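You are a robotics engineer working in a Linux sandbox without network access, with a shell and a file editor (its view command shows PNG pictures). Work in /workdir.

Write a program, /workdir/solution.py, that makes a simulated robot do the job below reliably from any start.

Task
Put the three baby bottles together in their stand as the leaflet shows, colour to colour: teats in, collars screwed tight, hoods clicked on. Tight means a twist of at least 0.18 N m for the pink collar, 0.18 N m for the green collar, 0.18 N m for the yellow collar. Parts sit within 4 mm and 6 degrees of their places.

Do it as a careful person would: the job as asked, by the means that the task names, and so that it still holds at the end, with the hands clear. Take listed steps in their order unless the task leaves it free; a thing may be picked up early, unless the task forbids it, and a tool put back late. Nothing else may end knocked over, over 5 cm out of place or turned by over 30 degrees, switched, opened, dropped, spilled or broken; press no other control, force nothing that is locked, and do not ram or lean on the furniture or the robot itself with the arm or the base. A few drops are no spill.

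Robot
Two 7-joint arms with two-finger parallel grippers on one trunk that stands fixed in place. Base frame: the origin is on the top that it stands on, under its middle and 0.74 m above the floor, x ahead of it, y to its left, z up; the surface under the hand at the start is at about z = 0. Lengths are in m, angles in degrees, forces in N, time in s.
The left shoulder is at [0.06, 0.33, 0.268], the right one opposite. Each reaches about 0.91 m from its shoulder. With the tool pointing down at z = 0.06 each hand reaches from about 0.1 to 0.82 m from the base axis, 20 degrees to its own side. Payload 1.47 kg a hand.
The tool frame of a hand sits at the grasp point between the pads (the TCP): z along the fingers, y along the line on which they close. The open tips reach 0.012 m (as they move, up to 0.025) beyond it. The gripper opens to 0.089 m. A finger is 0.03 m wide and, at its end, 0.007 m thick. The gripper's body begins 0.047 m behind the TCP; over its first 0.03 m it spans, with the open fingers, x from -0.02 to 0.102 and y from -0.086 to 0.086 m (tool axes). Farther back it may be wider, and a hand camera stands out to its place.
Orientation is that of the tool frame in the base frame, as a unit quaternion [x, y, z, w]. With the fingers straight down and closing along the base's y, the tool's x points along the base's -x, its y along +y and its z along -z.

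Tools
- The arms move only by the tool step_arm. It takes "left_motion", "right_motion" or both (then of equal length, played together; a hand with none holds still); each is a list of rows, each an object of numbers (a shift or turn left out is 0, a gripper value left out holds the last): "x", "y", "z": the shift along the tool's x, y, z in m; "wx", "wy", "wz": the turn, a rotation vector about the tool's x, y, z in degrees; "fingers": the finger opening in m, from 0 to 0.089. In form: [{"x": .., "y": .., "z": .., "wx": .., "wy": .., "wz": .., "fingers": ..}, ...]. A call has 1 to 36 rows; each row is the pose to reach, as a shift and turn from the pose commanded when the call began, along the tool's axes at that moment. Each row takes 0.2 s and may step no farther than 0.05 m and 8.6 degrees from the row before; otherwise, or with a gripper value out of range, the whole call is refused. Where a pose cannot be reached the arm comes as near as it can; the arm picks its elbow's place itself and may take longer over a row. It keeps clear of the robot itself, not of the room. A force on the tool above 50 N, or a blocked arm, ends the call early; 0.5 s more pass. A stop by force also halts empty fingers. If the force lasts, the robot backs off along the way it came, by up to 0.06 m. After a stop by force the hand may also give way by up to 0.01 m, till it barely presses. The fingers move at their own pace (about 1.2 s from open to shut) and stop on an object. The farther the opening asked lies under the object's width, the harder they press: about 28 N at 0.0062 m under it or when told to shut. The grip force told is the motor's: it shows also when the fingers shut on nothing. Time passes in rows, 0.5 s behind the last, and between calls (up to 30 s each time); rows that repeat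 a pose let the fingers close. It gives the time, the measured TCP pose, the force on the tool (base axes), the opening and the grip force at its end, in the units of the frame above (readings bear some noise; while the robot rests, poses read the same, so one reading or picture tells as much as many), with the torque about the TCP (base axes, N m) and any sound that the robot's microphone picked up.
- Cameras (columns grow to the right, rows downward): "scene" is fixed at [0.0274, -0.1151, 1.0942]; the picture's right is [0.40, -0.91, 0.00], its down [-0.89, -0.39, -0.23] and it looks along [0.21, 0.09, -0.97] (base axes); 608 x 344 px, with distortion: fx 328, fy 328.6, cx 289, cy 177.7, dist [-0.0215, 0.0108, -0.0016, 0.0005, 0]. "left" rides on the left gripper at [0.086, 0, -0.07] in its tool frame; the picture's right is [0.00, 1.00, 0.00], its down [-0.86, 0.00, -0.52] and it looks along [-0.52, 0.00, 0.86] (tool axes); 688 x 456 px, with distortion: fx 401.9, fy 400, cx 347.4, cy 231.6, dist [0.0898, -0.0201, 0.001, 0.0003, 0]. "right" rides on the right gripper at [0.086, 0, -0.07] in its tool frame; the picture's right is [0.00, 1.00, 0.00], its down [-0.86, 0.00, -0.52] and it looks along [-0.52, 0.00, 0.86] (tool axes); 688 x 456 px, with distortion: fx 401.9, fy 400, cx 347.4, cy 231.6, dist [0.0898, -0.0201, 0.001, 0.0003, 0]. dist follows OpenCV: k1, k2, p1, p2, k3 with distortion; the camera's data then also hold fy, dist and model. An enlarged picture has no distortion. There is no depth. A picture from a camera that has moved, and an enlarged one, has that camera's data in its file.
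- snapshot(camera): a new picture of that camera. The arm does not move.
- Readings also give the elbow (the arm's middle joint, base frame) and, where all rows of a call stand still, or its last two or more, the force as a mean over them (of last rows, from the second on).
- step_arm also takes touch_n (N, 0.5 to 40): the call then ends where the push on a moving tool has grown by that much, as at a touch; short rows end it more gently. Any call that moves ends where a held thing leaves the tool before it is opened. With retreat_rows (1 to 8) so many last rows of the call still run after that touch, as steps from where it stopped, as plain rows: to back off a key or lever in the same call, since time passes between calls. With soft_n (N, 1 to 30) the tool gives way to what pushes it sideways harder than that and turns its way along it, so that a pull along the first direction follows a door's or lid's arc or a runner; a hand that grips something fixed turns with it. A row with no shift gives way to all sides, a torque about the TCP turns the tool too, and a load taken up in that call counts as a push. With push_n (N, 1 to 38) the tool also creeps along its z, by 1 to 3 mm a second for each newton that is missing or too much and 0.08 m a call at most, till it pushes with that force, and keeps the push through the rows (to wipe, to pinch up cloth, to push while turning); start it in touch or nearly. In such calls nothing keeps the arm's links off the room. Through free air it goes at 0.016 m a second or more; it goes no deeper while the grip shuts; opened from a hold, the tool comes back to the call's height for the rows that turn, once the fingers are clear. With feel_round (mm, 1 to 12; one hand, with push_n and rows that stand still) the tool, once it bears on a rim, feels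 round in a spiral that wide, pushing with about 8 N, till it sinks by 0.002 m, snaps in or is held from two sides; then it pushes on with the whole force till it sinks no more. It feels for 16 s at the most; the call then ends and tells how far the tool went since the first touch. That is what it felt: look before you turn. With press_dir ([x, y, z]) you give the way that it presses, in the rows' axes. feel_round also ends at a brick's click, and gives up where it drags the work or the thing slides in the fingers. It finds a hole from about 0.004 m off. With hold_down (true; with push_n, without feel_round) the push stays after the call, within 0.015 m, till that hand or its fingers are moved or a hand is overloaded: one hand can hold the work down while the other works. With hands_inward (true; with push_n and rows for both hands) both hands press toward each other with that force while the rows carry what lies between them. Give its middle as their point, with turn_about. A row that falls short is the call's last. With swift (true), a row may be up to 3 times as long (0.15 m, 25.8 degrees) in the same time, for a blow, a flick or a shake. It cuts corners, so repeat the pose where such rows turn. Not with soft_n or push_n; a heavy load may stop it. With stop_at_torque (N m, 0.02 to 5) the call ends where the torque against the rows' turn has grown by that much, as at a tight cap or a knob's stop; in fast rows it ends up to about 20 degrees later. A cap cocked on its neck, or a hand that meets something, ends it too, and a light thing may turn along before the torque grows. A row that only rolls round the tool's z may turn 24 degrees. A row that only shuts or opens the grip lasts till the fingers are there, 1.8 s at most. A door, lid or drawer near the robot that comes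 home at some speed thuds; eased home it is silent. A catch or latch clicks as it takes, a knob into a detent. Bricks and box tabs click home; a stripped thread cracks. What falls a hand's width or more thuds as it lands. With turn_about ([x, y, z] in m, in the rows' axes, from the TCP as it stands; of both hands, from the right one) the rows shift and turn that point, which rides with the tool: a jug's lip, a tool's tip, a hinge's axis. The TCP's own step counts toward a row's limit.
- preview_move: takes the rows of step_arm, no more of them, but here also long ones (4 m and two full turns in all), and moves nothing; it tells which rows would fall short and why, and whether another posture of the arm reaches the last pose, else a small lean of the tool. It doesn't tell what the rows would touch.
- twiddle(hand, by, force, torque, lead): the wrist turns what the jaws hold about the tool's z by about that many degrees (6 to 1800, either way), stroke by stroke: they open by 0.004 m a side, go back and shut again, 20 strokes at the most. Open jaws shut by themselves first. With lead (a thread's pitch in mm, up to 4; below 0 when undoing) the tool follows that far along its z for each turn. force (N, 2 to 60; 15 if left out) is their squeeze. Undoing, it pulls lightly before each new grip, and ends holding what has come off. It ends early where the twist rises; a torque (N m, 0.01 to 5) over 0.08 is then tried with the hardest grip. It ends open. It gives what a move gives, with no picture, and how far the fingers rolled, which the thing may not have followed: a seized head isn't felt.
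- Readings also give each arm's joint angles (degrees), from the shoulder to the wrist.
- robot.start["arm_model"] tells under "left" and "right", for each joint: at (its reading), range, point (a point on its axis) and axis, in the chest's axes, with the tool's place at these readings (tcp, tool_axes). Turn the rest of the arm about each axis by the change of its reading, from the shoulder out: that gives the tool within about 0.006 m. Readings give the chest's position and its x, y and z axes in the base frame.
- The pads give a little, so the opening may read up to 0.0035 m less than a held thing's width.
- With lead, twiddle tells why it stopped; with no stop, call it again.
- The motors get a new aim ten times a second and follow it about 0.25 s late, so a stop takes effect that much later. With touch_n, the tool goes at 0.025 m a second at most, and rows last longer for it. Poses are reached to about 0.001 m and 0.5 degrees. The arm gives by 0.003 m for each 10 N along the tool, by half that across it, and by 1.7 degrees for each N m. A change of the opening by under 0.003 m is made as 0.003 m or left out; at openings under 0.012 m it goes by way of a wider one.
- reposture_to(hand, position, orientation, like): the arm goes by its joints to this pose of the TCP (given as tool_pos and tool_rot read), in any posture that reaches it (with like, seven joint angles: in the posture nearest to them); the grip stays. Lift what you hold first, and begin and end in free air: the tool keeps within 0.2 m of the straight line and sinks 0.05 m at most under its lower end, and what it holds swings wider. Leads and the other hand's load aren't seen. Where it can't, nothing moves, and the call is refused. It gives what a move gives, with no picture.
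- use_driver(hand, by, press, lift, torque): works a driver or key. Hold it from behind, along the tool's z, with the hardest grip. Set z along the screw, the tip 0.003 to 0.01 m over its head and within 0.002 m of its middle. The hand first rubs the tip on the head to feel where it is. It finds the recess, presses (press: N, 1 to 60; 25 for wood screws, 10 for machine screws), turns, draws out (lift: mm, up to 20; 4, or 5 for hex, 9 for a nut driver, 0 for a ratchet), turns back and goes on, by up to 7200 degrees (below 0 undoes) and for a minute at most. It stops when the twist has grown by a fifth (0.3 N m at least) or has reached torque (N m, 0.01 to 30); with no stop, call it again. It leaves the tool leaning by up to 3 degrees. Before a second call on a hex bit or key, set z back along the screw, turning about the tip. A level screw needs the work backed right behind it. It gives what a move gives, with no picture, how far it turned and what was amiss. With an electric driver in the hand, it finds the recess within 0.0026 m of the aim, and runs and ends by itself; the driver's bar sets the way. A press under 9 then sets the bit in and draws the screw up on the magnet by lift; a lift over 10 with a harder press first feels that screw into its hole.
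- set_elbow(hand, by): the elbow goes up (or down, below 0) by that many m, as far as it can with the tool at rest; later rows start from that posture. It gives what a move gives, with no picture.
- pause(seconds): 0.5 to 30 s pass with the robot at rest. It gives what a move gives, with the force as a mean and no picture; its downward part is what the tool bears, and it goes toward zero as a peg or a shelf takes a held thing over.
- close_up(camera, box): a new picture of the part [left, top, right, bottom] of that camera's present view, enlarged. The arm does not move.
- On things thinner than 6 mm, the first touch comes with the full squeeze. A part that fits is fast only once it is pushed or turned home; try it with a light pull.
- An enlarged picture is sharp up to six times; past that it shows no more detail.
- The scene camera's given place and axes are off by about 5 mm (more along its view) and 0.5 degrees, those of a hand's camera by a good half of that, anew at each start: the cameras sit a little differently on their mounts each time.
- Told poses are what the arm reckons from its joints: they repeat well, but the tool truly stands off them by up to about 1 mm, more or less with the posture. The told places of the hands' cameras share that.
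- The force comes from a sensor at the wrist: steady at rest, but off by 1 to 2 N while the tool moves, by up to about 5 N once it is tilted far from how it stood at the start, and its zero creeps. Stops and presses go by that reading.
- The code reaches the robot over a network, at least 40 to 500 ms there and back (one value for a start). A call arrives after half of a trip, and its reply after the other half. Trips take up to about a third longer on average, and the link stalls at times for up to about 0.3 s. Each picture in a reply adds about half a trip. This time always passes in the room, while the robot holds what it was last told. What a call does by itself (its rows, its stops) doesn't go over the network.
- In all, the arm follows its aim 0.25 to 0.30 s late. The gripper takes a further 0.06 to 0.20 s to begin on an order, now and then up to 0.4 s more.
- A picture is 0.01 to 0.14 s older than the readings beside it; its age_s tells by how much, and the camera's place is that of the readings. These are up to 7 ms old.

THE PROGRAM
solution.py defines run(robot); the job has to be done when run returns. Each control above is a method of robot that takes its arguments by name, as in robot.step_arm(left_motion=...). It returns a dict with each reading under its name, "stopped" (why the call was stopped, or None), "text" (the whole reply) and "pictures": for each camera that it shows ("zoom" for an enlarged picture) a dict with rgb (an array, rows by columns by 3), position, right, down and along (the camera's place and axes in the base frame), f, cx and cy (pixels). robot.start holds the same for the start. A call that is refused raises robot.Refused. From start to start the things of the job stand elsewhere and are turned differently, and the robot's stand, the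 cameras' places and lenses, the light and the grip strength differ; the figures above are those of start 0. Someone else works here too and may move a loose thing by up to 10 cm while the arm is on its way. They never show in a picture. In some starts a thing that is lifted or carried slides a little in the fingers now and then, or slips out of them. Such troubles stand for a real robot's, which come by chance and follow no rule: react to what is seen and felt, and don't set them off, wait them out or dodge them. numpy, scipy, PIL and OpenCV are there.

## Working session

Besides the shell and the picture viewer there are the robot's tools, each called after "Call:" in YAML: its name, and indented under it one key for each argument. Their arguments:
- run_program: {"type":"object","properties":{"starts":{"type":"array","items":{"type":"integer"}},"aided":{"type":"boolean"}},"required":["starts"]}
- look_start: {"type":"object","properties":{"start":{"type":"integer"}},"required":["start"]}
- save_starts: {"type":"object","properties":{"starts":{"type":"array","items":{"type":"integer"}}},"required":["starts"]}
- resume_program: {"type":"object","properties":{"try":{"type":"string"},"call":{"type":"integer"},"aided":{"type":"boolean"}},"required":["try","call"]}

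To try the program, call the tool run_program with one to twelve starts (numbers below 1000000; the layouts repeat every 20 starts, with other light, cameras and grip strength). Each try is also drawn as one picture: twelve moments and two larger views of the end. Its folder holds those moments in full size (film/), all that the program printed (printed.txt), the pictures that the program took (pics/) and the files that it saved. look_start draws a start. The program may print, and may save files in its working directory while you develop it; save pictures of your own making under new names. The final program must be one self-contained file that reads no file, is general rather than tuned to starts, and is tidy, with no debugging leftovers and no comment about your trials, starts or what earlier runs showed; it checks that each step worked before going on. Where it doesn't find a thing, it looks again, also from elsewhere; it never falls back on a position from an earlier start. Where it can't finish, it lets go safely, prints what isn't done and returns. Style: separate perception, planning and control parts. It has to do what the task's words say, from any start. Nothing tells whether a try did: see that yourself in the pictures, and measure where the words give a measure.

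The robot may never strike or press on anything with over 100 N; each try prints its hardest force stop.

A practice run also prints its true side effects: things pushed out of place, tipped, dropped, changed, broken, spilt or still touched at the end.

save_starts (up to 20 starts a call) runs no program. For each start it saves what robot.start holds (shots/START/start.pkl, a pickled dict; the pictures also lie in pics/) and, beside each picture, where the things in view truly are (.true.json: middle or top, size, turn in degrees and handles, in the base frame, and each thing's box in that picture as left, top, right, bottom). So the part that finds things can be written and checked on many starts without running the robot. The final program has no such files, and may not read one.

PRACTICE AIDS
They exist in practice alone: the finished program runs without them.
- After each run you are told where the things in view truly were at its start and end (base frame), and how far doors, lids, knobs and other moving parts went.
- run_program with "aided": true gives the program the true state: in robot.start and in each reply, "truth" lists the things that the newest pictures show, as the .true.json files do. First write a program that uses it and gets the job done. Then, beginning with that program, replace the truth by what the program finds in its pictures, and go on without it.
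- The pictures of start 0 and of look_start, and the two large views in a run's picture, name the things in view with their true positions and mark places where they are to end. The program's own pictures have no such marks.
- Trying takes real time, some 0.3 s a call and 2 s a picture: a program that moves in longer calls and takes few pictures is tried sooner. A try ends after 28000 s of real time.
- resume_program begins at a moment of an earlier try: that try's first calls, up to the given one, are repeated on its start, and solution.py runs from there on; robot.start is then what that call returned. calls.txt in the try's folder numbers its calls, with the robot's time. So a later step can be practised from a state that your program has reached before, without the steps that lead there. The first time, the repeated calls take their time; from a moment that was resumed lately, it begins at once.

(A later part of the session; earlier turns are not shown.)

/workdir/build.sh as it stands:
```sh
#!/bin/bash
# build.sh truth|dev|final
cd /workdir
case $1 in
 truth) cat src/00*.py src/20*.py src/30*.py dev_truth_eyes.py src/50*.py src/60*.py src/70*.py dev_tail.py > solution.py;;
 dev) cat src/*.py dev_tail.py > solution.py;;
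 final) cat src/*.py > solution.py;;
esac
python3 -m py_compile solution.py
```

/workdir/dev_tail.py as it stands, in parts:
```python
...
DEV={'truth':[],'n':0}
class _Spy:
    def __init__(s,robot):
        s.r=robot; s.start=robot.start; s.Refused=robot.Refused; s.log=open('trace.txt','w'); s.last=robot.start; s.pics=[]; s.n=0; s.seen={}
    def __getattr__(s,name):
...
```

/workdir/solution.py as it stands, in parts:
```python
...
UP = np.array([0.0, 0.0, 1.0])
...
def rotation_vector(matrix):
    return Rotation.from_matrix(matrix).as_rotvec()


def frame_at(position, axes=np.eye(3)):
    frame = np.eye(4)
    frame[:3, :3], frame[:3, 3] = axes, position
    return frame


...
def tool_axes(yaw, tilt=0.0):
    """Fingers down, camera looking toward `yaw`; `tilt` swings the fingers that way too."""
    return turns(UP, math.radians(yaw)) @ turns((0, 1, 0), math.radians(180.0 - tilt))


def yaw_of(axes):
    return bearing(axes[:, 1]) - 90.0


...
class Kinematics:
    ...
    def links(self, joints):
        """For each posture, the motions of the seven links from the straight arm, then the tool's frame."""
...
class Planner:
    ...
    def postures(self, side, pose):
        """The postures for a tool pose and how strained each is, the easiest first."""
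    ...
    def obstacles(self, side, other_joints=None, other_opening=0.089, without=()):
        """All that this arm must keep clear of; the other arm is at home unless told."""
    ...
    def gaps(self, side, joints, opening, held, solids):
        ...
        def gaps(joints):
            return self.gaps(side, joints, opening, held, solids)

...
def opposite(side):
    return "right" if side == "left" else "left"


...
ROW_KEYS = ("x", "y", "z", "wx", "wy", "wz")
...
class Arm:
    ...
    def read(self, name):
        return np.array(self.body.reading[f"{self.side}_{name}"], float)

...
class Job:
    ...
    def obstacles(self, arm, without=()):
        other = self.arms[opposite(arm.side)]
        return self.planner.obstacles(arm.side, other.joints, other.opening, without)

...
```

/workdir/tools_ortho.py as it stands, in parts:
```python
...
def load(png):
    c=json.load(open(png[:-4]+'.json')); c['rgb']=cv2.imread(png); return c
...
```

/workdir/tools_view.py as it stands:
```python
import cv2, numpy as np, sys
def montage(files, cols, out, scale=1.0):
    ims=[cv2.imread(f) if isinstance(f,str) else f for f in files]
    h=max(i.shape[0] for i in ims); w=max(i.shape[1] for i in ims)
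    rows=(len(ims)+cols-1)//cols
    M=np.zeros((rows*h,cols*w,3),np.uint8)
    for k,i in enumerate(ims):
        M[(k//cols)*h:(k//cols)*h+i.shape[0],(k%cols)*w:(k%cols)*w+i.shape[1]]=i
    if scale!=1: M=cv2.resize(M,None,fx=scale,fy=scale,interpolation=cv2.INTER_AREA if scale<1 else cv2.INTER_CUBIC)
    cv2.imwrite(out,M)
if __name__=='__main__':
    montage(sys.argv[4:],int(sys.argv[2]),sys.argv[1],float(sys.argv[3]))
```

Call:
run_program:
  starts: [2,3,5,6,8,9,10]
  aided: true

```text
start 2: the program ran to its end; ended at 1135 s after 588 calls; force stops 0; side effects: none; picture: runs/029_start2/film.png
truly, at the start (base frame, m): bottle stand middle [0.37, 0.158, 0.02], turned -27.0 degrees; teat middle [0.396, 0.304, 0.019], turned 144.0 degrees; green baby bottle middle [0.367, 0.41, 0.056], turned 144.0 degrees; teat middle [0.312, 0.326, 0.019], turned -89.0 degrees; yellow baby bottle middle [0.058, 0.499, 0.056], turned -27.0 degrees; pink collar middle [0.119, 0.037, 0.009], turned -151.0 degrees; pink hood middle [0.303, -0.138, 0.023], turned 138.0 degrees; green collar middle [0.312, -0.31, 0.009], turned 168.0 degrees; green hood middle [0.169, 0.24, 0.023], turned 123.0 degrees; yellow collar middle [0.096, -0.053, 0.009], turned 58.0 degrees; yellow hood middle [0.299, -0.046, 0.023], turned -15.0 degrees; leaflet middle [0.635, 0.161, 0.133], turned -92.0 degrees; bud vase middle [0.66, 0.69, 0.075], turned -90.0 degrees
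truly, at the end (base frame, m): bottle stand middle [0.37, 0.157, 0.02], turned -27.0 degrees; pink baby bottle middle [0.289, 0.198, 0.064], turned 130.0 degrees; teat middle [0.37, 0.157, 0.135], turned 132.0 degrees; green baby bottle middle [0.37, 0.157, 0.064], turned 114.0 degrees; teat middle [0.29, 0.198, 0.135], turned -89.0 degrees; yellow baby bottle middle [0.45, 0.116, 0.064], turned -137.0 degrees; teat middle [0.45, 0.116, 0.135], turned 66.0 degrees; pink collar middle [0.289, 0.198, 0.117], turned -91.0 degrees; pink hood middle [0.289, 0.198, 0.141], turned 169.0 degrees; green collar middle [0.37, 0.157, 0.117], turned -5.0 degrees; green hood middle [0.37, 0.157, 0.141], turned 94.0 degrees; yellow collar middle [0.45, 0.116, 0.117], turned -166.0 degrees; yellow hood middle [0.45, 0.116, 0.141], turned 74.0 degrees
Trouble: the fingers did not close on the teat.
The pink collar is tight: 0.40 N m after 578 degrees.
The green collar is tight: 0.49 N m after 575 degrees.
The yellow collar is tight: 0.45 N m after 588 degrees.

start 3: the program ran to its end; ended at 854 s after 493 calls; force stops 0; side effects: none; picture: runs/029_start3/film.png
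truly, at the start (base frame, m): bottle stand middle [0.365, 0.131, 0.02], turned -90.0 degrees; pink baby bottle middle [0.467, 0.199, 0.056], turned -160.0 degrees; teat middle [0.058, 0.227, 0.019], turned 106.0 degrees; green baby bottle middle [0.399, 0.458, 0.056], turned -149.0 degrees; teat middle [0.199, 0.11, 0.019], turned 8.0 degrees; yellow baby bottle middle [0.228, 0.353, 0.056], turned 108.0 degrees; teat middle [0.289, 0.464, 0.019], turned 92.0 degrees; pink collar middle [0.265, 0.245, 0.009], turned -148.0 degrees; pink hood middle [0.114, -0.1, 0.023], turned -153.0 degrees; green collar middle [0.373, -0.165, 0.009], turned -130.0 degrees; green hood middle [0.228, -0.038, 0.023], turned 109.0 degrees; yellow collar middle [0.467, 0.103, 0.009], turned 20.0 degrees; yellow hood middle [0.332, -0.072, 0.023], turned -76.0 degrees; leaflet middle [0.646, 0.077, 0.133], turned -99.0 degrees
truly, at the end (base frame, m): bottle stand middle [0.366, 0.132, 0.02], turned -90.0 degrees; pink baby bottle middle [0.366, 0.222, 0.064], turned -152.0 degrees; teat middle [0.366, 0.133, 0.135], turned 157.0 degrees; green baby bottle middle [0.366, 0.133, 0.064], turned 141.0 degrees; teat middle [0.365, 0.222, 0.135], turned -3.0 degrees; yellow baby bottle middle [0.367, 0.042, 0.064], turned 27.0 degrees; teat middle [0.367, 0.042, 0.135], turned -9.0 degrees; pink collar middle [0.366, 0.222, 0.117], turned 37.0 degrees; pink hood middle [0.366, 0.222, 0.141], turned 175.0 degrees; green collar middle [0.366, 0.133, 0.117], turned 32.0 degrees; green hood middle [0.366, 0.133, 0.141], turned 139.0 degrees; yellow collar middle [0.367, 0.042, 0.117], turned 105.0 degrees; yellow hood middle [0.367, 0.042, 0.141], turned -56.0 degrees
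SLID teat [-0.0008 -0.0004  0.0007] 2
The pink collar is tight: 0.39 N m after 575 degrees.
The green collar is tight: 0.48 N m after 579 degrees.
The yellow collar is tight: 0.30 N m after 584 degrees.

start 5: the program ran to its end; ended at 939 s after 514 calls; force stops 0; side effects: none; picture: runs/029_start5/film.png
truly, at the start (base frame, m): bottle stand middle [0.444, 0.024, 0.02], turned -8.0 degrees; pink baby bottle middle [0.338, 0.42, 0.056], turned 4.0 degrees; teat middle [0.153, 0.208, 0.019], turned 95.0 degrees; green baby bottle middle [0.326, 0.313, 0.056], turned -167.0 degrees; teat middle [0.253, 0.035, 0.019], turned 126.0 degrees; yellow baby bottle middle [0.635, 0.333, 0.056], turned 104.0 degrees; teat middle [0.23, 0.28, 0.019], turned 133.0 degrees; pink collar middle [0.35, -0.211, 0.009], turned 113.0 degrees; pink hood middle [0.267, -0.102, 0.023], turned -49.0 degrees; green collar middle [0.457, -0.31, 0.009], turned -112.0 degrees; green hood middle [0.354, 0.149, 0.023], turned 49.0 degrees; yellow collar middle [0.214, -0.252, 0.009], turned -108.0 degrees; yellow hood middle [0.139, 0.039, 0.023], turned -18.0 degrees
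truly, at the end (base frame, m): bottle stand middle [0.444, 0.024, 0.02], turned -8.0 degrees; pink baby bottle middle [0.355, 0.036, 0.064], turned -26.0 degrees; teat middle [0.533, 0.013, 0.135], turned -177.0 degrees; green baby bottle middle [0.443, 0.024, 0.064], turned 154.0 degrees; teat middle [0.355, 0.036, 0.135], turned 136.0 degrees; yellow baby bottle middle [0.533, 0.013, 0.064], turned 65.0 degrees; teat middle [0.443, 0.024, 0.135], turned 94.0 degrees; pink collar middle [0.355, 0.036, 0.117], turned -60.0 degrees; pink hood middle [0.355, 0.036, 0.141], turned -68.0 degrees; green collar middle [0.443, 0.024, 0.117], turned 48.0 degrees; green hood middle [0.443, 0.024, 0.141], turned 29.0 degrees; yellow collar middle [0.533, 0.013, 0.117], turned 20.0 degrees; yellow hood middle [0.533, 0.013, 0.141], turned 152.0 degrees
The pink collar is tight: 0.36 N m after 579 degrees.
The green collar is tight: 0.55 N m after 593 degrees.
The yellow collar is tight: 0.53 N m after 632 degrees.

start 6: the program ran to its end; ended at 1167 s after 633 calls; force stops 0; side effects: feed hood yellow is still touched; picture: runs/029_start6/film.png
truly, at the start (base frame, m): bottle stand middle [0.37, 0.0, 0.02], turned -90.0 degrees; pink baby bottle middle [0.477, 0.176, 0.056], turned 50.0 degrees; teat middle [0.226, 0.387, 0.019], turned 34.0 degrees; green baby bottle middle [0.146, 0.154, 0.056], turned -26.0 degrees; teat middle [0.303, 0.47, 0.019], turned -9.0 degrees; yellow baby bottle middle [0.376, 0.241, 0.056], turned 174.0 degrees; teat middle [0.29, 0.229, 0.019], turned -40.0 degrees; pink collar middle [0.169, -0.029, 0.009], turned 90.0 degrees; pink hood middle [0.269, -0.06, 0.023], turned 166.0 degrees; green collar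 middle [0.279, -0.241, 0.009], turned 89.0 degrees; green hood middle [0.468, -0.019, 0.023], turned -23.0 degrees; yellow collar middle [0.247, 0.102, 0.009], turned 122.0 degrees; yellow hood middle [0.204, -0.428, 0.023], turned -165.0 degrees; leaflet middle [0.646, -0.07, 0.133], turned -90.0 degrees
truly, at the end (base frame, m): bottle stand middle [0.37, 0.0, 0.02], turned -90.0 degrees; pink baby bottle middle [0.37, 0.09, 0.064], turned -21.0 degrees; teat middle [0.37, 0.0, 0.135], turned -67.0 degrees; green baby bottle middle [0.369, 0.0, 0.064], turned -47.0 degrees; teat middle [0.37, -0.091, 0.135], turned -91.0 degrees; yellow baby bottle middle [0.37, -0.091, 0.064], turned 143.0 degrees; teat middle [0.37, 0.09, 0.135], turned -62.0 degrees; pink collar middle [0.37, 0.09, 0.117], turned -80.0 degrees; pink hood middle [0.37, 0.09, 0.141], turned -74.0 degrees; green collar middle [0.369, 0.0, 0.117], turned -122.0 degrees; green hood middle [0.369, 0.0, 0.141], turned -53.0 degrees; yellow collar middle [0.37, -0.091, 0.117], turned -102.0 degrees; yellow hood middle [0.368, -0.093, 0.149], turned -85.0 degrees; leaflet middle [0.646, -0.07, 0.133], turned -90.0 degrees
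Trouble: the fingers did not close on the teat.
The pink collar is tight: 0.32 N m after 572 degrees.
The green collar is tight: 0.38 N m after 582 degrees.
The yellow collar is tight: 0.34 N m after 576 degrees.
Trouble: the left arm was stopped on its way.
Trouble: the yellow hood does not go into its place.
Not done: still holding.

start 8: the program ran to its end; ended at 267 s after 166 calls; force stops 0; side effects: none; picture: runs/029_start8/film.png
truly, at the start (base frame, m): bottle stand middle [0.458, 0.05, 0.02], turned 108.0 degrees; pink baby bottle middle [0.282, 0.108, 0.056], turned -69.0 degrees; teat middle [0.237, 0.239, 0.019], turned 88.0 degrees; green baby bottle middle [0.29, -0.07, 0.056], turned 17.0 degrees; teat middle [0.184, -0.038, 0.019], turned -55.0 degrees; yellow baby bottle middle [0.113, 0.175, 0.056], turned 0.0 degrees; teat middle [0.353, 0.303, 0.019], turned -4.0 degrees; pink collar middle [0.197, -0.4, 0.009], turned 119.0 degrees; pink hood middle [0.474, -0.23, 0.023], turned 71.0 degrees; green collar middle [0.225, -0.172, 0.009], turned 116.0 degrees; green hood middle [0.377, -0.269, 0.023], turned -63.0 degrees; yellow collar middle [0.428, -0.54, 0.009], turned -42.0 degrees; yellow hood middle [0.432, -0.393, 0.023], turned -47.0 degrees; leaflet middle [0.72, -0.102, 0.133], turned -85.0 degrees
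truly, at the end (base frame, m): bottle stand middle [0.458, 0.05, 0.02], turned 108.0 degrees; pink baby bottle middle [0.486, -0.036, 0.064], turned -59.0 degrees; teat middle [0.237, 0.239, 0.019], turned 88.0 degrees; green baby bottle middle [0.459, 0.05, 0.064], turned 37.0 degrees; teat middle [0.184, -0.038, 0.019], turned -55.0 degrees; yellow baby bottle middle [0.113, 0.175, 0.056], turned 0.0 degrees; teat middle [0.353, 0.303, 0.019], turned -4.0 degrees; pink collar middle [0.197, -0.4, 0.009], turned 119.0 degrees; pink hood middle [0.474, -0.23, 0.023], turned 71.0 degrees; green collar middle [0.225, -0.172, 0.009], turned 116.0 degrees; green hood middle [0.377, -0.269, 0.023], turned -63.0 degrees; yellow collar middle [0.428, -0.54, 0.009], turned -42.0 degrees; yellow hood middle [0.432, -0.393, 0.023], turned -47.0 degrees
Trouble: the right arm was stopped on its way.
Trouble: the right arm was stopped on its way.
Trouble: the right arm was stopped on its way.
Trouble: the right arm was stopped on its way.
Not done: the right arm was stopped on its way.

start 9: the program ran to its end; ended at 301 s after 171 calls; force stops 0; side effects: none; picture: runs/029_start9/film.png
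truly, at the start (base frame, m): bottle stand middle [0.463, -0.09, 0.02], turned 61.0 degrees; pink baby bottle middle [0.562, 0.205, 0.056], turned -171.0 degrees; teat middle [0.337, 0.37, 0.019], turned 152.0 degrees; green baby bottle middle [0.312, 0.181, 0.056], turned -103.0 degrees; teat middle [0.144, 0.004, 0.019], turned -146.0 degrees; teat middle [0.421, 0.114, 0.019], turned 109.0 degrees; pink collar middle [0.575, -0.287, 0.009], turned 11.0 degrees; pink hood middle [0.282, -0.111, 0.023], turned 42.0 degrees; green collar middle [0.507, -0.413, 0.009], turned 4.0 degrees; green hood middle [0.175, -0.141, 0.023], turned -85.0 degrees; yellow collar middle [0.415, -0.352, 0.009], turned 27.0 degrees; yellow hood middle [0.172, -0.281, 0.023], turned 104.0 degrees; leaflet middle [0.722, -0.105, 0.133], turned -90.0 degrees
truly, at the end (base frame, m): bottle stand middle [0.463, -0.09, 0.02], turned 61.0 degrees; pink baby bottle middle [0.419, -0.169, 0.064], turned 142.0 degrees; teat middle [0.337, 0.37, 0.019], turned 152.0 degrees; green baby bottle middle [0.463, -0.09, 0.064], turned -152.0 degrees; teat middle [0.144, 0.004, 0.019], turned -146.0 degrees; yellow baby bottle middle [0.064, 0.153, 0.056], turned -120.0 degrees; teat middle [0.421, 0.114, 0.019], turned 109.0 degrees; pink collar middle [0.575, -0.287, 0.009], turned 11.0 degrees; pink hood middle [0.282, -0.111, 0.023], turned 42.0 degrees; green hood middle [0.175, -0.141, 0.023], turned -85.0 degrees; yellow collar middle [0.415, -0.352, 0.009], turned 27.0 degrees; yellow hood middle [0.172, -0.281, 0.023], turned 104.0 degrees
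Trouble: the right arm was stopped on its way.
Trouble: the right arm was stopped on its way.
Trouble: the right arm was stopped on its way.
Trouble: the right arm was stopped on its way.
Not done: the right arm was stopped on its way.

start 10: the program ran to its end; ended at 686 s after 446 calls; force stops 0; side effects: feed bottle yellow is still touched; picture: runs/029_start10/film.png
truly, at the start (base frame, m): bottle stand middle [0.459, 0.079, 0.02], turned -174.0 degrees; pink baby bottle middle [0.297, 0.193, 0.056], turned -97.0 degrees; teat middle [0.321, 0.387, 0.019], turned -64.0 degrees; green baby bottle middle [0.177, 0.259, 0.056], turned -37.0 degrees; teat middle [0.515, 0.444, 0.019], turned -162.0 degrees; yellow baby bottle middle [0.249, 0.114, 0.056], turned -162.0 degrees; teat middle [0.353, 0.293, 0.019], turned -85.0 degrees; pink collar middle [0.278, -0.143, 0.009], turned -72.0 degrees; pink hood middle [0.182, -0.009, 0.023], turned -174.0 degrees; green collar middle [0.555, -0.064, 0.009], turned 108.0 degrees; green hood middle [0.408, -0.085, 0.023], turned 142.0 degrees; yellow collar middle [0.447, -0.23, 0.009], turned 22.0 degrees; yellow hood middle [0.324, -0.229, 0.023], turned -44.0 degrees; leaflet middle [0.753, 0.154, 0.133], turned -90.0 degrees
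truly, at the end (base frame, m): bottle stand middle [0.46, 0.08, 0.02], turned -174.0 degrees; pink baby bottle middle [0.55, 0.09, 0.064], turned -137.0 degrees; teat middle [0.46, 0.082, 0.135], turned -96.0 degrees; green baby bottle middle [0.46, 0.081, 0.064], turned -36.0 degrees; teat middle [0.37, 0.071, 0.135], turned 130.0 degrees; yellow baby bottle middle [0.37, 0.071, 0.064], turned -122.0 degrees; teat middle [0.55, 0.09, 0.135], turned -98.0 degrees; pink collar middle [0.55, 0.09, 0.117], turned 81.0 degrees; pink hood middle [0.182, -0.009, 0.023], turned -174.0 degrees; green collar middle [0.46, 0.081, 0.117], turned -94.0 degrees; green hood middle [0.408, -0.085, 0.023], turned 142.0 degrees; yellow collar middle [0.37, 0.071, 0.122], turned 62.0 degrees; yellow hood middle [0.324, -0.229, 0.023], turned -44.0 degrees; leaflet middle [0.753, 0.154, 0.133], turned -90.0 degrees
Trouble: the fingers did not close on the teat.
Trouble: the pink collar slipped out of the fingers.
The pink collar is tight: 0.42 N m after 579 degrees.
The green collar is tight: 0.37 N m after 575 degrees.
Trouble: the right arm was stopped on its way.
Not done: the right arm was stopped on its way.
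```

```bash
cd /workdir; cat runs/029*/trace.txt | grep -o "elbow off .*" | awk '{printf "%.2f\n",$3}' | sort -n | uniq -c | tr '\n' ';'; echo; for s in 6 8 9 10; do echo == $s; grep -m1 -B2 -A1 "out of reach" runs/029_start$s/trace.txt | cut -c1-230; done; echo; grep -h -E "elbow off 0.(1|2|3|0[7-9])" runs/029*/trace.txt | head -24 | tr -s ' ' | tr -d '.'; grep -B6 -A3 "left the tool" runs/029_start10/trace.txt | cut -c1-200;  grep -h -A1 MOVED runs/029*/trace.txt | grep MOVED
```

```text
     61 0.00;     81 0.01;     42 0.02;     57 0.03;     38 0.04;     22 0.05;     29 0.06;     26 0.07;     29 0.08;     27 0.09;     27 0.10;     11 0.11;     22 0.12;      8 0.13;     11 0.14;     14 0.15;      3 0.16;      9 0.17;      2 0.18;      2 0.19;      3 0.20;      1 0.21;      3 0.22;      2 0.26;      2 0.27;      2 0.28;      2 0.30;      1 0.32;      1 0.37;
== 6
467 fit/pick/fingers l [0.3178, 0.4801, 0.3793] y-150 F [0.06, -0.26, 0.24] T 0.0 o 0.0628 0.1    
468 pick/_tr/travel/sweep l [0.3573, 0.0189, 0.1961] y57 F [0.1, -0.5, 0.7] T 0.01 o 0.0628 0.2    
469 pick/_tr/travel/sweep l [0.2821, -0.0524, 0.1334] y25 F [0.0, -0.2, 0.6] T 0.0 o 0.0628 0.1    ['left hand out of reach, approached as far as the arm can']
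   TRAVEL [ 23. -44. -32. 121. -22.  97.  26.] goal [ 62.   3.  -0. 132.   0.  45. -98.] got [ 85.   2. -25. 131.   1.  46. -96.] elbow off 0.006
== 8
   TRAVEL [ 13. -39. -27. 121. -16.  94.  20.] goal [-30. -33.  -0. 122.  -0.  91.   0.] got [ 13. -39. -27. 121. -16.  94.  19.] elbow off 0.122
84 fit/pick/fingers r [0.4589, 0.0502, 0.177] y-110 F [0.32, 0.04, 0.02] T 0.01 o 0.0661 0.0    
85 pick/_tr/travel/sweep r [0.1234, 0.1746, 0.1688] y143 F [0.5, -0.2, 0.1] T 0.0 o 0.0661 0.1    ['right hand out of reach, approached as far as the arm can']
   TRAVEL [ 69.  21. -30. 102.  12.  61. -35.] goal [ 84.  11.   0. 114.   0.  56. 124.] got [115.  13. -34. 113.   9.  56. 113.] elbow off 0.030
== 9
83 fit/pick/fingers r [0.3196, -0.4802, 0.3796] y150 F [-0.29, 0.05, -0.02] T 0.03 o 0.0661 0.0    
84 pick/_tr/travel/sweep r [0.3035, 0.0609, 0.2628] y-59 F [-0.7, 0.3, 0.3] T 0.08 o 0.0661 0.0    
85 pick/_tr/travel/sweep r [0.0857, 0.1487, 0.1618] y70 F [-0.4, 0.0, -0.2] T 0.04 o 0.0661 0.1    ['right hand out of reach, approached as far as the arm can']
   TRAVEL [ 27. -45. -34. 121. -23.  98.  28.] goal [  16.   32.   83.  118.  -36.   63. -144.] got [  72.    8.   16.  118.   -4.   56. -159.] elbow off 0.131
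== 10
444 fit/screw/fingers l [0.3629, 0.062, 0.0788] y-130 F [-0.35, -0.21, 1.02] T -0.04 o 0.0496 25.3    
445 fit/screw/fingers r [0.3197, -0.4787, 0.3835] y150 F [0.36, -0.07, -0.17] T -0.01 o 0.0601 0.0    
446 screw/_tr/travel/sweep r [0.4112, 0.0077, 0.2514] y-94 F [0.3, -0.3, -0.3] T -0.01 o 0.0601 0.1    ['right hand out of reach, approached as far as the arm can']
   TRAVEL [  3. -37. -21. 121. -13.  94.  15.] goal [ 52.   7.  -0. 109.   0.  64. -48.] got [ 41.   3.   3. 110.  -2.  68. -40.] elbow off 0.026

 TRAVEL [ 65 -40 -35 118 -22 96 -145] goal [-30 -33 0 122 0 91 0] got [ -3 -36 -18 122 -10 92 12] elbow off 0074
 TRAVEL [ 8 -34 -6 128 -5 61 4] goal [-35 -37 0 124 0 93 0] got [-10 -39 -16 124 -10 94 12] elbow off 0075
 TRAVEL [-36 -33 4 122 2 91 -3] goal [ 50 -33 -0 122 -0 91 0] got [ -1 -42 31 121 20 97 -24] elbow off 0151
 TRAVEL [ -1 -42 31 121 20 97 -24] goal [ 42 -20 -0 118 -0 57 0] got [ -9 -28 40 117 26 62 -19] elbow off 0104
 TRAVEL [ -9 -28 40 117 26 62 -19] goal [ 0 -34 -0 128 -0 61 0] got [-28 -36 19 128 17 63 -14] elbow off 0078
 TRAVEL [ 34 2 -2 118 0 60 115] goal [-30 -33 0 122 0 91 0] got [ 22 -43 -32 121 -21 97 26] elbow off 0158
 TRAVEL [ 35 16 12 100 -3 65 117] goal [-30 -33 -0 122 -0 91 0] got [ 5 -37 -22 122 -13 93 16] elbow off 0097
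 TRAVEL [ 5 -37 -22 122 -13 93 16] goal [-30 -33 -0 122 -0 91 0] got [ 4 -37 -22 122 -13 93 16] elbow off 0096
 TRAVEL [ 4 -37 -22 122 -13 94 16] goal [-30 -33 -0 122 -0 91 0] got [ 4 -37 -22 122 -13 94 16] elbow off 0097
 TRAVEL [ 4 -37 -22 122 -13 94 16] goal [-30 -33 -0 122 -0 91 0] got [ 4 -37 -22 122 -13 93 16] elbow off 0097
 TRAVEL [ 4 -37 -22 122 -13 93 16] goal [-30 -33 -0 122 -0 91 0] got [ 4 -37 -22 122 -13 93 16] elbow off 0097
 TRAVEL [ 25 -35 -12 122 -7 92 5] goal [-30 -33 0 122 0 91 0] got [ 8 -38 -24 121 -14 94 17] elbow off 0106
 TRAVEL [ 16 -35 -11 128 -10 62 8] goal [-35 -37 0 124 0 93 0] got [ -1 -41 -21 124 -13 95 17] elbow off 0104
 TRAVEL [ -1 -41 -21 124 -13 95 17] goal [-30 -33 0 122 0 91 0] got [ 1 -36 -20 122 -12 93 14] elbow off 0087
 TRAVEL [ 13 -35 -10 128 -8 61 6] goal [-35 -37 -0 124 -0 93 0] got [ -4 -40 -19 124 -12 95 15] elbow off 0095
 TRAVEL [ -4 -40 -19 124 -12 95 15] goal [-30 -33 -0 122 -0 91 0] got [ -1 -36 -19 122 -11 93 13] elbow off 0080
 TRAVEL [ -1 -36 -19 122 -11 93 13] goal [-30 -33 -0 122 -0 91 0] got [ -1 -36 -19 122 -11 93 13] elbow off 0080
 TRAVEL [ -1 -36 -19 122 -11 93 13] goal [-30 -33 -0 122 -0 91 0] got [ -1 -36 -19 122 -11 93 13] elbow off 0080
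 TRAVEL [ -1 -36 -19 122 -11 93 13] goal [-30 -33 -0 122 -0 91 0] got [ -1 -36 -19 122 -11 93 13] elbow off 0080
 TRAVEL [ 34 -27 6 162 5 44 -3] goal [40 36 1 66 -0 77 1] got [ 33 3 7 110 2 67 -1] elbow off 0174
 TRAVEL [32 3 8 89 2 88 0] goal [-30 -33 -0 122 -0 91 0] got [ -0 -36 -19 122 -11 93 14] elbow off 0082
 TRAVEL [ 10 -34 -7 128 -6 61 5] goal [-35 -37 -0 124 -0 93 0] got [ -8 -40 -16 124 -10 94 13] elbow off 0080
 TRAVEL [ 36 15 -11 99 3 66 174] goal [-30 -33 0 122 0 91 0] got [ 20 -42 -30 121 -20 96 24] elbow off 0147
 TRAVEL [37 20 11 92 -4 68 78] goal [-30 -33 -0 122 -0 91 0] got [ 2 -36 -21 122 -12 93 14] elbow off 0088
203 pick/settle_at/shift/move r [0.2782, -0.1426, 0.0471] y-140 F [0.7, 0.3, -0.1] T 0.01 o 0.064 0.1    
204 fit/pick/view/picture snapshot
205 fit/pick/shift/move r [0.2786, -0.1425, 0.0247] y-140 F [0.6, 0.3, 0.1] T 0.0 o 0.064 0.0    
206 fit/pick/view/picture snapshot
207 fit/pick/fingers r [0.2785, -0.1425, 0.0248] y-140 F [0.46, 0.19, 0.19] T 0.0 o 0.0504 26.9    
208 fit/pick/shift/move r [0.2782, -0.1433, 0.1148] y-140 F [0.5, 0.0, -0.5] T 0.0 o 0.0504 26.7    
209 place/_tr/travel/sweep r [0.4284, -0.0077, 0.2505] y-140 F [0.4, 0.2, -0.2] T 0.0 o 0.0064 1.1  stopped in row 6 (right hand): the held thing left the tool; the commanded pose is now the measured 
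   MOVED pink collar [0.278, -0.144, 0.099] [0.354, -0.058, 0.009] -88.0 0
   TRAVEL [ 34. -27.   6. 162.   5.  44.  -3.] goal [40. 36.  1. 66. -0. 77.  1.] got [ 33.   3.   7. 110.   2.  67.  -1.] elbow off 0.174
210 recover/fingers l [0.3206, 0.48, 0.3802] y-150 F [-0.27, 0.26, 0.33] T -0.01 o 0.0883 0.0    
   MOVED pink collar [0.278, -0.144, 0.099] [0.354, -0.058, 0.009] -88.0 0
```

```bash
cd /workdir; python3 - <<'E'
s=open('dev_tail.py').read()
s=s.replace("s.r=robot; s.start=robot.start;","s.r=robot; s.start={**{k:v for k,v in _pickle.load(open('/workdir/shots/0/start.pkl','rb')).items() if k=='arm_model'},**robot.start};")
open('dev_tail.py','w').write(s)
E
cat > exp_why.py <<'E'

def run(robot):
    spy=_Spy(robot); spy.h='left'; DEV['spy']=spy
    job=Job(spy); P=job.planner
    def preview(arm,poses,tag):
        rows=[]
        for p in poses:
            c=np.linalg.inv(arm.aim)@p
            rows.append(dict(zip(ROW_KEYS,np.r_[c[:3,3],np.degrees(rotation_vector(c[:3,:3]))].tolist())))
        print(tag,robot.preview_move(**{arm.side+'_motion':rows})['text'][:230])
    arm=job.arms[SIDE]; K=P.arms[SIDE]
    print(arm.joints, job.arms[opposite(SIDE)].joints)
    for goal in GOALS:
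        poses=list(K.links(np.linspace(arm.joints,goal,31)[1:])[:,7]); p=poses[-1]
        preview(arm,poses+[frame_at(-.09*UP)@p],str(goal)+str(p[:3,3].round(3))+str(round(yaw_of(p[:3,:3]))))
    for x,y in PROBES:
      for yaw in YAWS:
        f=P.postures(SIDE,frame_at((x,y,.17),tool_axes(yaw)))[0]
        if len(f):
            poses=list(K.links(np.linspace(arm.joints,f[0],31)[1:])[:,7]); p=poses[-1]
            preview(arm,poses+[frame_at(-.09*UP)@p],f'{x} {y} {yaw} {f[0].round()} gap {P.gaps(SIDE,f[0],.066,None,job.obstacles(arm))[0]:.3f}')
E
./build.sh truth; (echo "SIDE='right'; GOALS=[[84,11,0,114,0,56,124]]; PROBES=[(.113,.175),(.064,.153),(.16,.175),(.11,.1)]; YAWS=[90,150,210,270]"; cat exp_why.py) >> solution.py
```

```text
(no output)
```

Call:
resume_program:
  try: "029_start8"
  call: 84
  aided: true

```text
start 8: the program ran to its end; ended at 141 s after 17 calls; force stops 0; side effects: none; picture: runs/030_start8/film.png
truly, at the start (base frame, m): bottle stand middle [0.458, 0.05, 0.02], turned 108.0 degrees; pink baby bottle middle [0.282, 0.108, 0.056], turned -69.0 degrees; teat middle [0.237, 0.239, 0.019], turned 88.0 degrees; green baby bottle middle [0.29, -0.07, 0.056], turned 17.0 degrees; teat middle [0.184, -0.038, 0.019], turned -55.0 degrees; yellow baby bottle middle [0.113, 0.175, 0.056], turned 0.0 degrees; teat middle [0.353, 0.303, 0.019], turned -4.0 degrees; pink collar middle [0.197, -0.4, 0.009], turned 119.0 degrees; pink hood middle [0.474, -0.23, 0.023], turned 71.0 degrees; green collar middle [0.225, -0.172, 0.009], turned 116.0 degrees; green hood middle [0.377, -0.269, 0.023], turned -63.0 degrees; yellow collar middle [0.428, -0.54, 0.009], turned -42.0 degrees; yellow hood middle [0.432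, -0.393, 0.023], turned -47.0 degrees; leaflet middle [0.72, -0.102, 0.133], turned -85.0 degrees
truly, at the end (base frame, m): bottle stand middle [0.458, 0.05, 0.02], turned 108.0 degrees; pink baby bottle middle [0.486, -0.036, 0.064], turned -59.0 degrees; teat middle [0.237, 0.239, 0.019], turned 88.0 degrees; green baby bottle middle [0.459, 0.05, 0.064], turned 37.0 degrees; teat middle [0.184, -0.038, 0.019], turned -55.0 degrees; yellow baby bottle middle [0.113, 0.175, 0.056], turned 0.0 degrees; teat middle [0.353, 0.303, 0.019], turned -4.0 degrees; pink collar middle [0.197, -0.4, 0.009], turned 119.0 degrees; pink hood middle [0.474, -0.23, 0.023], turned 71.0 degrees; green collar middle [0.225, -0.172, 0.009], turned 116.0 degrees; green hood middle [0.377, -0.269, 0.023], turned -63.0 degrees; yellow collar middle [0.428, -0.54, 0.009], turned -42.0 degrees; yellow hood middle [0.432, -0.393, 0.023], turned -47.0 degrees; leaflet middle [0.72, -0.102, 0.133], turned -85.0 degrees
150 [ 84.  11.  -0. 114.   0.  56. 114.] gap 0.010 right hand would fall short: row 30, 31 (row 30: the arm would meet the other arm; short by 0.013 m and 3.0 degrees; another posture of the arm reaches the last pose)
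0.113 0.175 210 [ 84.  11.  -0. 114.   0.  56.  54.] gap -0.009 right hand would fall short: row 29, 30, 31 (row 29: the arm would meet the other arm; short by 0.003 m and 0.0 degrees; no clear posture reaches the last pose from here; it does with the tool turned by [13.0, 7.0, 0.0] degrees ab
0.113 0.175 270 [ 84.  11.  -0. 114.   0.  56.  -6.] gap -0.005 right hand would fall short: row 30, 31 (row 30: the arm would meet the other arm; short by 0.012 m and 1.0 degrees; no clear posture reaches the last pose from here; it does with the tool turned by [0.0, 15.0, 0.0] degrees about 
0.064 0.153 90 [  21.   19.   73.  119.  -22.   58. -164.] gap 0.009 right hand would fall short: row 28, 29, 30, 31 (row 28: the arm would meet the other arm; short by 0.01 m and 265.0 degrees; another posture of the arm reaches the last pose)
0.064 0.153 150 [ 90.   6.   0. 120.   0.  54. 120.] gap -0.004 right hand would fall short: row 28, 29, 30, 31 (row 28: the arm would meet the other arm; short by 0.006 m and 1.0 degrees; another posture of the arm reaches the last pose)
0.064 0.153 210 [ 90.   6.  -0. 120.   0.  54.  60.] gap -0.004 right hand would fall short: row 26, 27, 28, 29, 30, 31 (row 26: the arm would meet the other arm; short by 0.006 m and 1.0 degrees; no clear posture reaches the last pose from here; it does with the tool turned by [13.0, 7.0, 0.0
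0.064 0.153 270 [ 90.   6.  -0. 120.   0.  54.  -0.] gap -0.032 right hand would fall short: row 27, 28, 29, 30, 31 (row 27: the arm would meet the other arm; short by 0.013 m and 1.0 degrees; another posture of the arm reaches the last pose)
0.16 0.175 90 [ 89.  12. -11. 112.   3.  56. 167.] gap 0.037 every row is in reach
0.16 0.175 150 [ 79.  12.  -0. 112.   0.  56. 109.] gap 0.038 every row is in reach
0.16 0.175 210 [ 79.  12.  -0. 112.   0.  56.  49.] gap 0.021 every row is in reach
0.16 0.175 270 [ 79.  12.  -0. 112.   0.  56. -11.] gap 0.036 every row is in reach
0.11 0.1 90 [ -29. -100.   61.  123.   83.  120.  119.] gap -0.088 every row is in reach
0.11 0.1 150 [ 83.  -3.  -0. 130.   0.  53. 113.] gap 0.003 every row is in reach
0.11 0.1 210 [ 83.  -3.   0. 130.   0.  53.  53.] gap 0.003 every row is in reach
0.11 0.1 270 [ 83.  -3.   0. 130.   0.  53.  -7.] gap 0.003 every row is in reach
```

```bash
cd /workdir; grep -v TRAVEL runs/029_start6/trace.txt | tail -n 92 | head -42 | cut -c1-150 | sed 's/stopped in row/stop/'; grep TRAVEL runs/029_start6/trace.txt | tail -n 2;  grep -B3 "run_down\|tighten" runs/029_start5/trace.txt | tail -n 32 | cut -c1-130
```

```text
542 insert/lower_onto/shift/move l [0.3702, -0.0005, 0.1547] y140 F [0.0, -0.12, 2.28] T 0.0 o 0.0492 26.4    
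543 place/press_home/shift/move l [0.3705, -0.0008, 0.1547] y140 F [-0.29, 0.17, 4.85] T 0.0 o 0.0492 26.5    
544 place/press_home/shift/move l [0.3706, -0.0006, 0.1547] y140 F [-0.22, -0.29, 6.08] T -0.01 o 0.0492 25.9    
545 place/press_home/shift/move l [0.3706, -0.001, 0.1546] y140 F [-0.07, 0.52, 8.86] T 0.0 o 0.0492 25.7    
546 place/press_home/shift/move l [0.3705, -0.0009, 0.1546] y140 F [0.12, 0.05, 10.52] T 0.0 o 0.0492 26.4    
547 place/press_home/shift/move l [0.3708, -0.0005, 0.1541] y140 F [0.16, -0.5, 12.91] T 0.0 o 0.0492 26.2    
548 place/press_home/shift/move l [0.3706, -0.0007, 0.1541] y140 F [0.59, 0.13, 14.39] T 0.0 o 0.0492 26.1    
549 place/press_home/shift/move l [0.3706, -0.0011, 0.154] y140 F [0.49, 0.68, 15.74] T 0.0 o 0.0492 26.2    
550 place/press_home/shift/move l [0.3708, -0.0009, 0.1532] y140 F [0.18, 0.33, 17.27] T 0.01 o 0.0492 26.7    
551 place/press_home/shift/move l [0.3707, -0.001, 0.1523] y140 F [0.42, -0.58, 17.67] T 0.0 o 0.0492 26.4    
552 place/press_home/shift/move l [0.3706, -0.0004, 0.1512] y140 F [0.45, -0.31, 18.72] T 0.0 o 0.0492 25.9   snap 
553 fit/place/press_home/move l [0.3701, 0.0001, 0.1515] y140 F [0.2, -0.3, 1.5] T -0.01 o 0.0492 26.0    
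554 fit/place/let_go/fingers l [0.3701, -0.0002, 0.1512] y140 F [0.05, -0.27, 0.64] T 0.0 o 0.0621 0.1    
555 place/let_go/shift/move l [0.3704, -0.0001, 0.2412] y140 F [0.0, -0.5, 0.6] T 0.0 o 0.0621 0.2    
556 fit/place/view/picture snapshot
557 park/_tr/travel/sweep l [0.3211, 0.4794, 0.3797] y-150 F [0.1, -0.2, 0.6] T -0.01 o 0.0621 0.0    
558 fit/pick/fingers r [0.319, -0.4803, 0.3794] y151 F [0.52, -0.45, 0.11] T 0.01 o 0.0616 0.0    
559 pick/_tr/travel/sweep r [0.2051, -0.4309, 0.1274] y151 F [0.6, -0.4, 0.1] T -0.01 o 0.0616 0.1    
560 fit/pick/view/picture snapshot
561 fit/pick/settle_at/move r [0.2046, -0.431, 0.079] y151 F [0.6, -0.3, 0.1] T -0.01 o 0.0616 0.0    
562 pick/settle_at/shift/move r [0.2051, -0.4287, 0.0798] y151 F [0.5, -0.4, 0.2] T -0.02 o 0.0616 0.1    
563 fit/pick/view/picture snapshot
564 fit/pick/shift/move r [0.2055, -0.4293, 0.039] y151 F [0.5, -0.5, 0.3] T -0.02 o 0.0616 0.1    
565 fit/pick/view/picture snapshot
566 fit/pick/fingers r [0.2054, -0.429, 0.039] y151 F [0.51, -0.24, 0.53] T -0.01 o 0.0488 26.6    
567 fit/pick/shift/move r [0.2049, -0.4284, 0.1288] y151 F [0.5, -0.4, 0.1] T -0.03 o 0.0488 26.0    
568 place/_tr/travel/sweep r [0.3667, -0.0897, 0.2471] y-130 F [0.7, -0.6, 0.4] T -0.04 o 0.0488 26.3    
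569 fit/place/view/picture snapshot
570 fit/place/settle_at/move r [0.3664, -0.0896, 0.1995] y-130 F [0.5, -0.5, 0.3] T -0.02 o 0.0488 26.3    
571 fit/place/insert/lower_onto/rest r [0.3665, -0.0897, 0.1995] y-130 F [0.53, -0.46, 0.34] T -0.01 o 0.0488 25.9    
572 place/insert/lower_onto/move r [0.3668, -0.0891, 0.1647] y-130 F [0.6, -0.1, 0.7] T -0.01 o 0.0488 26.8  stop 14 (right hand): the force
573 insert/lower_onto/shift/move r [0.3673, -0.0898, 0.1645] y-130 F [0.98, -0.12, 2.18] T -0.03 o 0.0488 26.5    
574 fit/place/insert/move r [0.3659, -0.0895, 0.166] y-130 F [0.6, -0.1, 0.2] T -0.02 o 0.0488 26.3    
575 fit/place/insert/move r [0.3726, -0.0905, 0.1663] y-130 F [0.6, -0.3, 0.2] T -0.02 o 0.0488 26.2    
576 fit/place/insert/lower_onto/rest r [0.3722, -0.0904, 0.1661] y-130 F [0.5, -0.28, 0.25] T -0.02 o 0.0488 25.6    
577 place/insert/lower_onto/move r [0.3722, -0.0904, 0.1628] y-130 F [0.3, -0.5, 0.9] T -0.02 o 0.0488 26.1  stop 3 (right hand): the force 
578 insert/lower_onto/shift/move r [0.3723, -0.0904, 0.1629] y-130 F [0.4, -0.49, 0.62] T -0.02 o 0.0488 26.3    
579 place/insert/lower_onto/move r [0.3723, -0.0901, 0.1626] y-130 F [0.4, -0.4, 1.8] T -0.02 o 0.0488 26.8  stop 2 (right hand): the force 
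580 insert/lower_onto/shift/move r [0.3723, -0.09, 0.1627] y-130 F [0.22, -0.47, 1.79] T -0.03 o 0.0488 26.5    
581 fit/place/insert/move r [0.3722, -0.09, 0.1644] y-131 F [0.7, -0.2, 0.2] T -0.03 o 0.0488 26.8    
582 fit/place/insert/move r [0.3698, -0.0898, 0.1646] y-131 F [0.4, -0.2, 0.4] T -0.01 o 0.0488 26.3    
583 fit/place/insert/lower_onto/rest r [0.3699, -0.0898, 0.1647] y-131 F [0.57, -0.35, 0.31] T -0.02 o 0.0488 26.6    
   TRAVEL [ 30. -47. -35. 121. -25.  99.  29.] goal [-34. -31.   2. 161.  -0.  74.  -3.] got [ 22. -50. -54. 159. -31.  85.  29.] elbow off 0.209
   TRAVEL [ 22. -50. -53. 159. -31.  85.  29.] goal [ 40.   4.   0. 107.  -4.  92.  -9.] got [ 69.   4. -29. 108.  -3.  92. -10.] elbow off 0.010
379 tighten/run_down/regrip/move l [0.5352, 0.0117, 0.134] y-40 F [-0.3, 0.5, 0.0] T 0.0 o 0.0596 0.0    
380 tighten/run_down/regrip/fingers l [0.5345, 0.0113, 0.134] y-40 F [-1.22, 0.04, 1.34] T -0.02 o 0.0508 24.7    
381 tighten/run_down/shift/move l [0.5345, 0.0112, 0.134] y-40 F [-1.8, 0.3, 2.9] T 0.02 o 0.0508 24.2    
382 run_down/turn/roll/move l [0.534, 0.011, 0.1334] y-110 F [-3.0, -0.6, 5.3] T 0.03 o 0.0508 24.9    
383 tighten/run_down/regrip/fingers l [0.5333, 0.0109, 0.1331] y-110 F [-0.8, -0.05, 0.83] T 0.0 o 0.06 0.1    
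384 tighten/run_down/regrip/move l [0.5348, 0.0121, 0.1328] y-40 F [-0.6, 0.4, 0.2] T 0.0 o 0.06 0.1    
385 tighten/run_down/regrip/fingers l [0.5343, 0.0113, 0.1332] y-40 F [-0.77, 0.11, 0.43] T 0.02 o 0.0492 24.7    
386 tighten/run_down/shift/move l [0.5343, 0.0117, 0.1332] y-40 F [-1.1, -0.6, 1.7] T -0.02 o 0.0492 24.6    
387 run_down/turn/roll/move l [0.5342, 0.0112, 0.1327] y-110 F [-1.7, -1.9, 2.9] T -0.03 o 0.0492 24.3    
388 tighten/run_down/regrip/fingers l [0.5339, 0.0113, 0.1327] y-110 F [-0.65, 0.0, 0.73] T 0.0 o 0.0596 0.1    
389 tighten/run_down/regrip/move l [0.535, 0.0115, 0.1335] y-40 F [-0.5, 0.0, 0.6] T -0.01 o 0.0596 0.0    
390 tighten/run_down/regrip/fingers l [0.534, 0.0113, 0.1339] y-40 F [-0.76, -0.07, 0.65] T -0.01 o 0.0508 24.1    
391 tighten/run_down/shift/move l [0.5341, 0.0111, 0.1339] y-40 F [-1.7, 0.6, 3.4] T 0.01 o 0.0508 25.0    
392 run_down/turn/roll/move l [0.5342, 0.0112, 0.1334] y-110 F [-2.9, -0.3, 4.1] T 0.03 o 0.0508 24.8    
393 tighten/run_down/regrip/fingers l [0.5337, 0.0113, 0.1333] y-110 F [-0.63, -0.17, 0.82] T 0.0 o 0.0596 0.2    
394 tighten/run_down/regrip/move l [0.535, 0.0118, 0.133] y-40 F [-0.3, 0.3, 0.6] T 0.0 o 0.0596 0.1    
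395 tighten/run_down/regrip/fingers l [0.5344, 0.0113, 0.134] y-40 F [-1.2, -0.51, 1.84] T 0.03 o 0.0508 24.6    
396 tighten/run_down/shift/move l [0.5344, 0.0113, 0.134] y-40 F [-2.2, -1.1, 3.3] T -0.02 o 0.0508 24.2    
397 run_down/turn/roll/move l [0.5337, 0.0111, 0.1328] y-110 F [-2.2, -1.8, 3.2] T 0.09 o 0.0508 25.0    
398 tighten/run_down/regrip/fingers l [0.5334, 0.011, 0.1327] y-110 F [-0.81, -0.19, 0.71] T -0.01 o 0.06 0.0    
399 tighten/run_down/regrip/move l [0.5347, 0.0115, 0.1337] y-40 F [-0.4, 0.4, 0.6] T -0.01 o 0.06 0.1    
400 tighten/run_down/regrip/fingers l [0.5341, 0.0116, 0.1337] y-40 F [-0.61, -1.1, 0.41] T 0.06 o 0.0492 24.0    
401 tighten/run_down/shift/move l [0.5341, 0.0113, 0.1333] y-40 F [-1.2, -1.5, 2.1] T 0.23 o 0.0492 24.4    
402 run_down/turn/roll/move l [0.5343, 0.0117, 0.1334] y-41 F [-0.9, -0.8, 0.8] T -0.27 o 0.0492 25.0  stopped in row 2 (left hand
403 tighten/turn/roll/move l [0.5342, 0.0118, 0.1336] y-41 F [-0.9, -0.2, 1.2] T 0.01 o 0.0492 24.9    
404 tighten/turn/roll/move l [0.5343, 0.0118, 0.1336] y-42 F [-0.3, -0.2, 0.7] T 0.36 o 0.0492 24.2    
405 fit/screw/tighten/rest l [0.5343, 0.0118, 0.1336] y-42 F [0.04, -0.14, 0.52] T 0.26 o 0.0492 24.0    
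406 fit/screw/tighten/rest l [0.5343, 0.0118, 0.1336] y-42 F [0.19, -0.05, 0.48] T 0.14 o 0.0492 24.2    
407 tighten/turn/roll/move l [0.5346, 0.0118, 0.1336] y-42 F [0.3, 0.1, 0.6] T 0.5 o 0.0492 24.4    
408 fit/screw/tighten/rest l [0.5345, 0.0118, 0.1336] y-42 F [0.49, -0.14, 0.4] T 0.5 o 0.0492 24.4    
409 fit/screw/tighten/rest l [0.5344, 0.0118, 0.1335] y-42 F [0.38, -0.13, 0.38] T 0.64 o 0.0492 24.3    
410 fit/screw/tighten/rest l [0.5344, 0.0118, 0.1336] y-42 F [0.3, -0.1, 0.37] T 0.48 o 0.0497 24.3    
```

```bash
cd /workdir; python3 - <<'E'
import pickle
P=pickle.load(open('runs/029_start6/pics.pkl','rb'))
for p in P[-4:]:
    print(p['n'],p['reading']['right_tool_pos'],p['reading']['right_tool_rot'],[(t['name'],t['centre'],t['tilt'],t['foot_top_z']) for t in p['truth'] if 'yellow' in t['name']])
E
grep -v TRAVEL runs/029_start6/trace.txt | tail -n 52 | grep "lower_onto/shift" | cut -c1-120; python3 tools_view.py tmp/m.png 2 1.0 $(ls runs/029_start6/pics/*.png | tail -n 4)
```

```text
560 [0.2051, -0.4309, 0.1274] [0.947, -0.249, -0.198, -0.053] [('yellow baby bottle', [0.37, -0.091, 0.064], 0, [0.008, 0.12]), ('yellow collar', [0.37, -0.091, 0.117], 0, [0.109, 0.126]), ('yellow hood', [0.204, -0.428, 0.023], 0, [0.0, 0.045])]
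563 [0.2051, -0.4287, 0.0798] [0.947, -0.248, -0.198, -0.052] [('yellow baby bottle', [0.37, -0.091, 0.064], 0, [0.008, 0.12]), ('yellow collar', [0.37, -0.091, 0.117], 0, [0.109, 0.126]), ('yellow hood', [0.204, -0.428, 0.023], 0, [0.0, 0.045])]
565 [0.2055, -0.4293, 0.039] [0.947, -0.248, -0.199, -0.052] [('yellow baby bottle', [0.37, -0.091, 0.064], 0, [0.008, 0.12]), ('yellow collar', [0.37, -0.091, 0.117], 0, [0.109, 0.126]), ('yellow hood', [0.204, -0.428, 0.023], 0, [0.0, 0.045])]
569 [0.3667, -0.0897, 0.2471] [0.886, 0.416, -0.183, 0.091] [('yellow baby bottle', [0.37, -0.091, 0.064], 0, [0.008, 0.12]), ('yellow collar', [0.37, -0.091, 0.117], 0, [0.109, 0.126]), ('yellow hood', [0.366, -0.091, 0.231], 1, [0.208, 0.253])]
585 insert/lower_onto/shift/move r [0.3697, -0.0897, 0.1633] y-131 F [0.84, -0.31, 2.09] T -0.01 o 0.0488 26.2    
590 insert/lower_onto/shift/move r [0.3713, -0.0884, 0.1635] y-130 F [0.36, -0.39, 0.36] T -0.02 o 0.0488 26.8    
592 insert/lower_onto/shift/move r [0.3716, -0.0885, 0.1632] y-130 F [0.46, -0.52, 0.71] T -0.03 o 0.0488 26.2    
594 insert/lower_onto/shift/move r [0.372, -0.0885, 0.1629] y-130 F [0.62, -0.45, 1.05] T -0.02 o 0.0488 26.5    
596 insert/lower_onto/shift/move r [0.372, -0.0884, 0.1624] y-130 F [0.34, -0.69, 1.69] T -0.03 o 0.0488 26.6    
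601 insert/lower_onto/shift/move r [0.3707, -0.0911, 0.163] y-130 F [0.53, -0.3, 0.36] T -0.03 o 0.0488 26.6    
603 insert/lower_onto/shift/move r [0.3702, -0.0909, 0.1621] y-130 F [0.69, -0.07, 2.4] T -0.02 o 0.0488 26.9    
608 insert/lower_onto/shift/move r [0.3735, -0.0897, 0.1635] y-130 F [0.14, -0.5, 2.44] T -0.02 o 0.0488 26.3    
613 insert/lower_onto/shift/move r [0.3725, -0.0872, 0.1639] y-130 F [0.4, -0.73, 2.44] T -0.03 o 0.0488 25.9    
618 insert/lower_onto/shift/move r [0.3699, -0.0873, 0.1635] y-130 F [0.54, -0.81, 2.23] T -0.03 o 0.0488 26.5    
623 insert/lower_onto/shift/move r [0.3682, -0.0903, 0.1647] y-130 F [1.37, -0.32, 2.76] T -0.02 o 0.0488 26.4    
628 insert/lower_onto/shift/move r [0.3692, -0.0916, 0.1638] y-130 F [0.67, -0.31, 0.91] T -0.03 o 0.0488 25.9    
630 insert/lower_onto/shift/move r [0.3694, -0.0918, 0.1634] y-130 F [0.95, 0.16, 1.92] T -0.02 o 0.0488 26.4    
```

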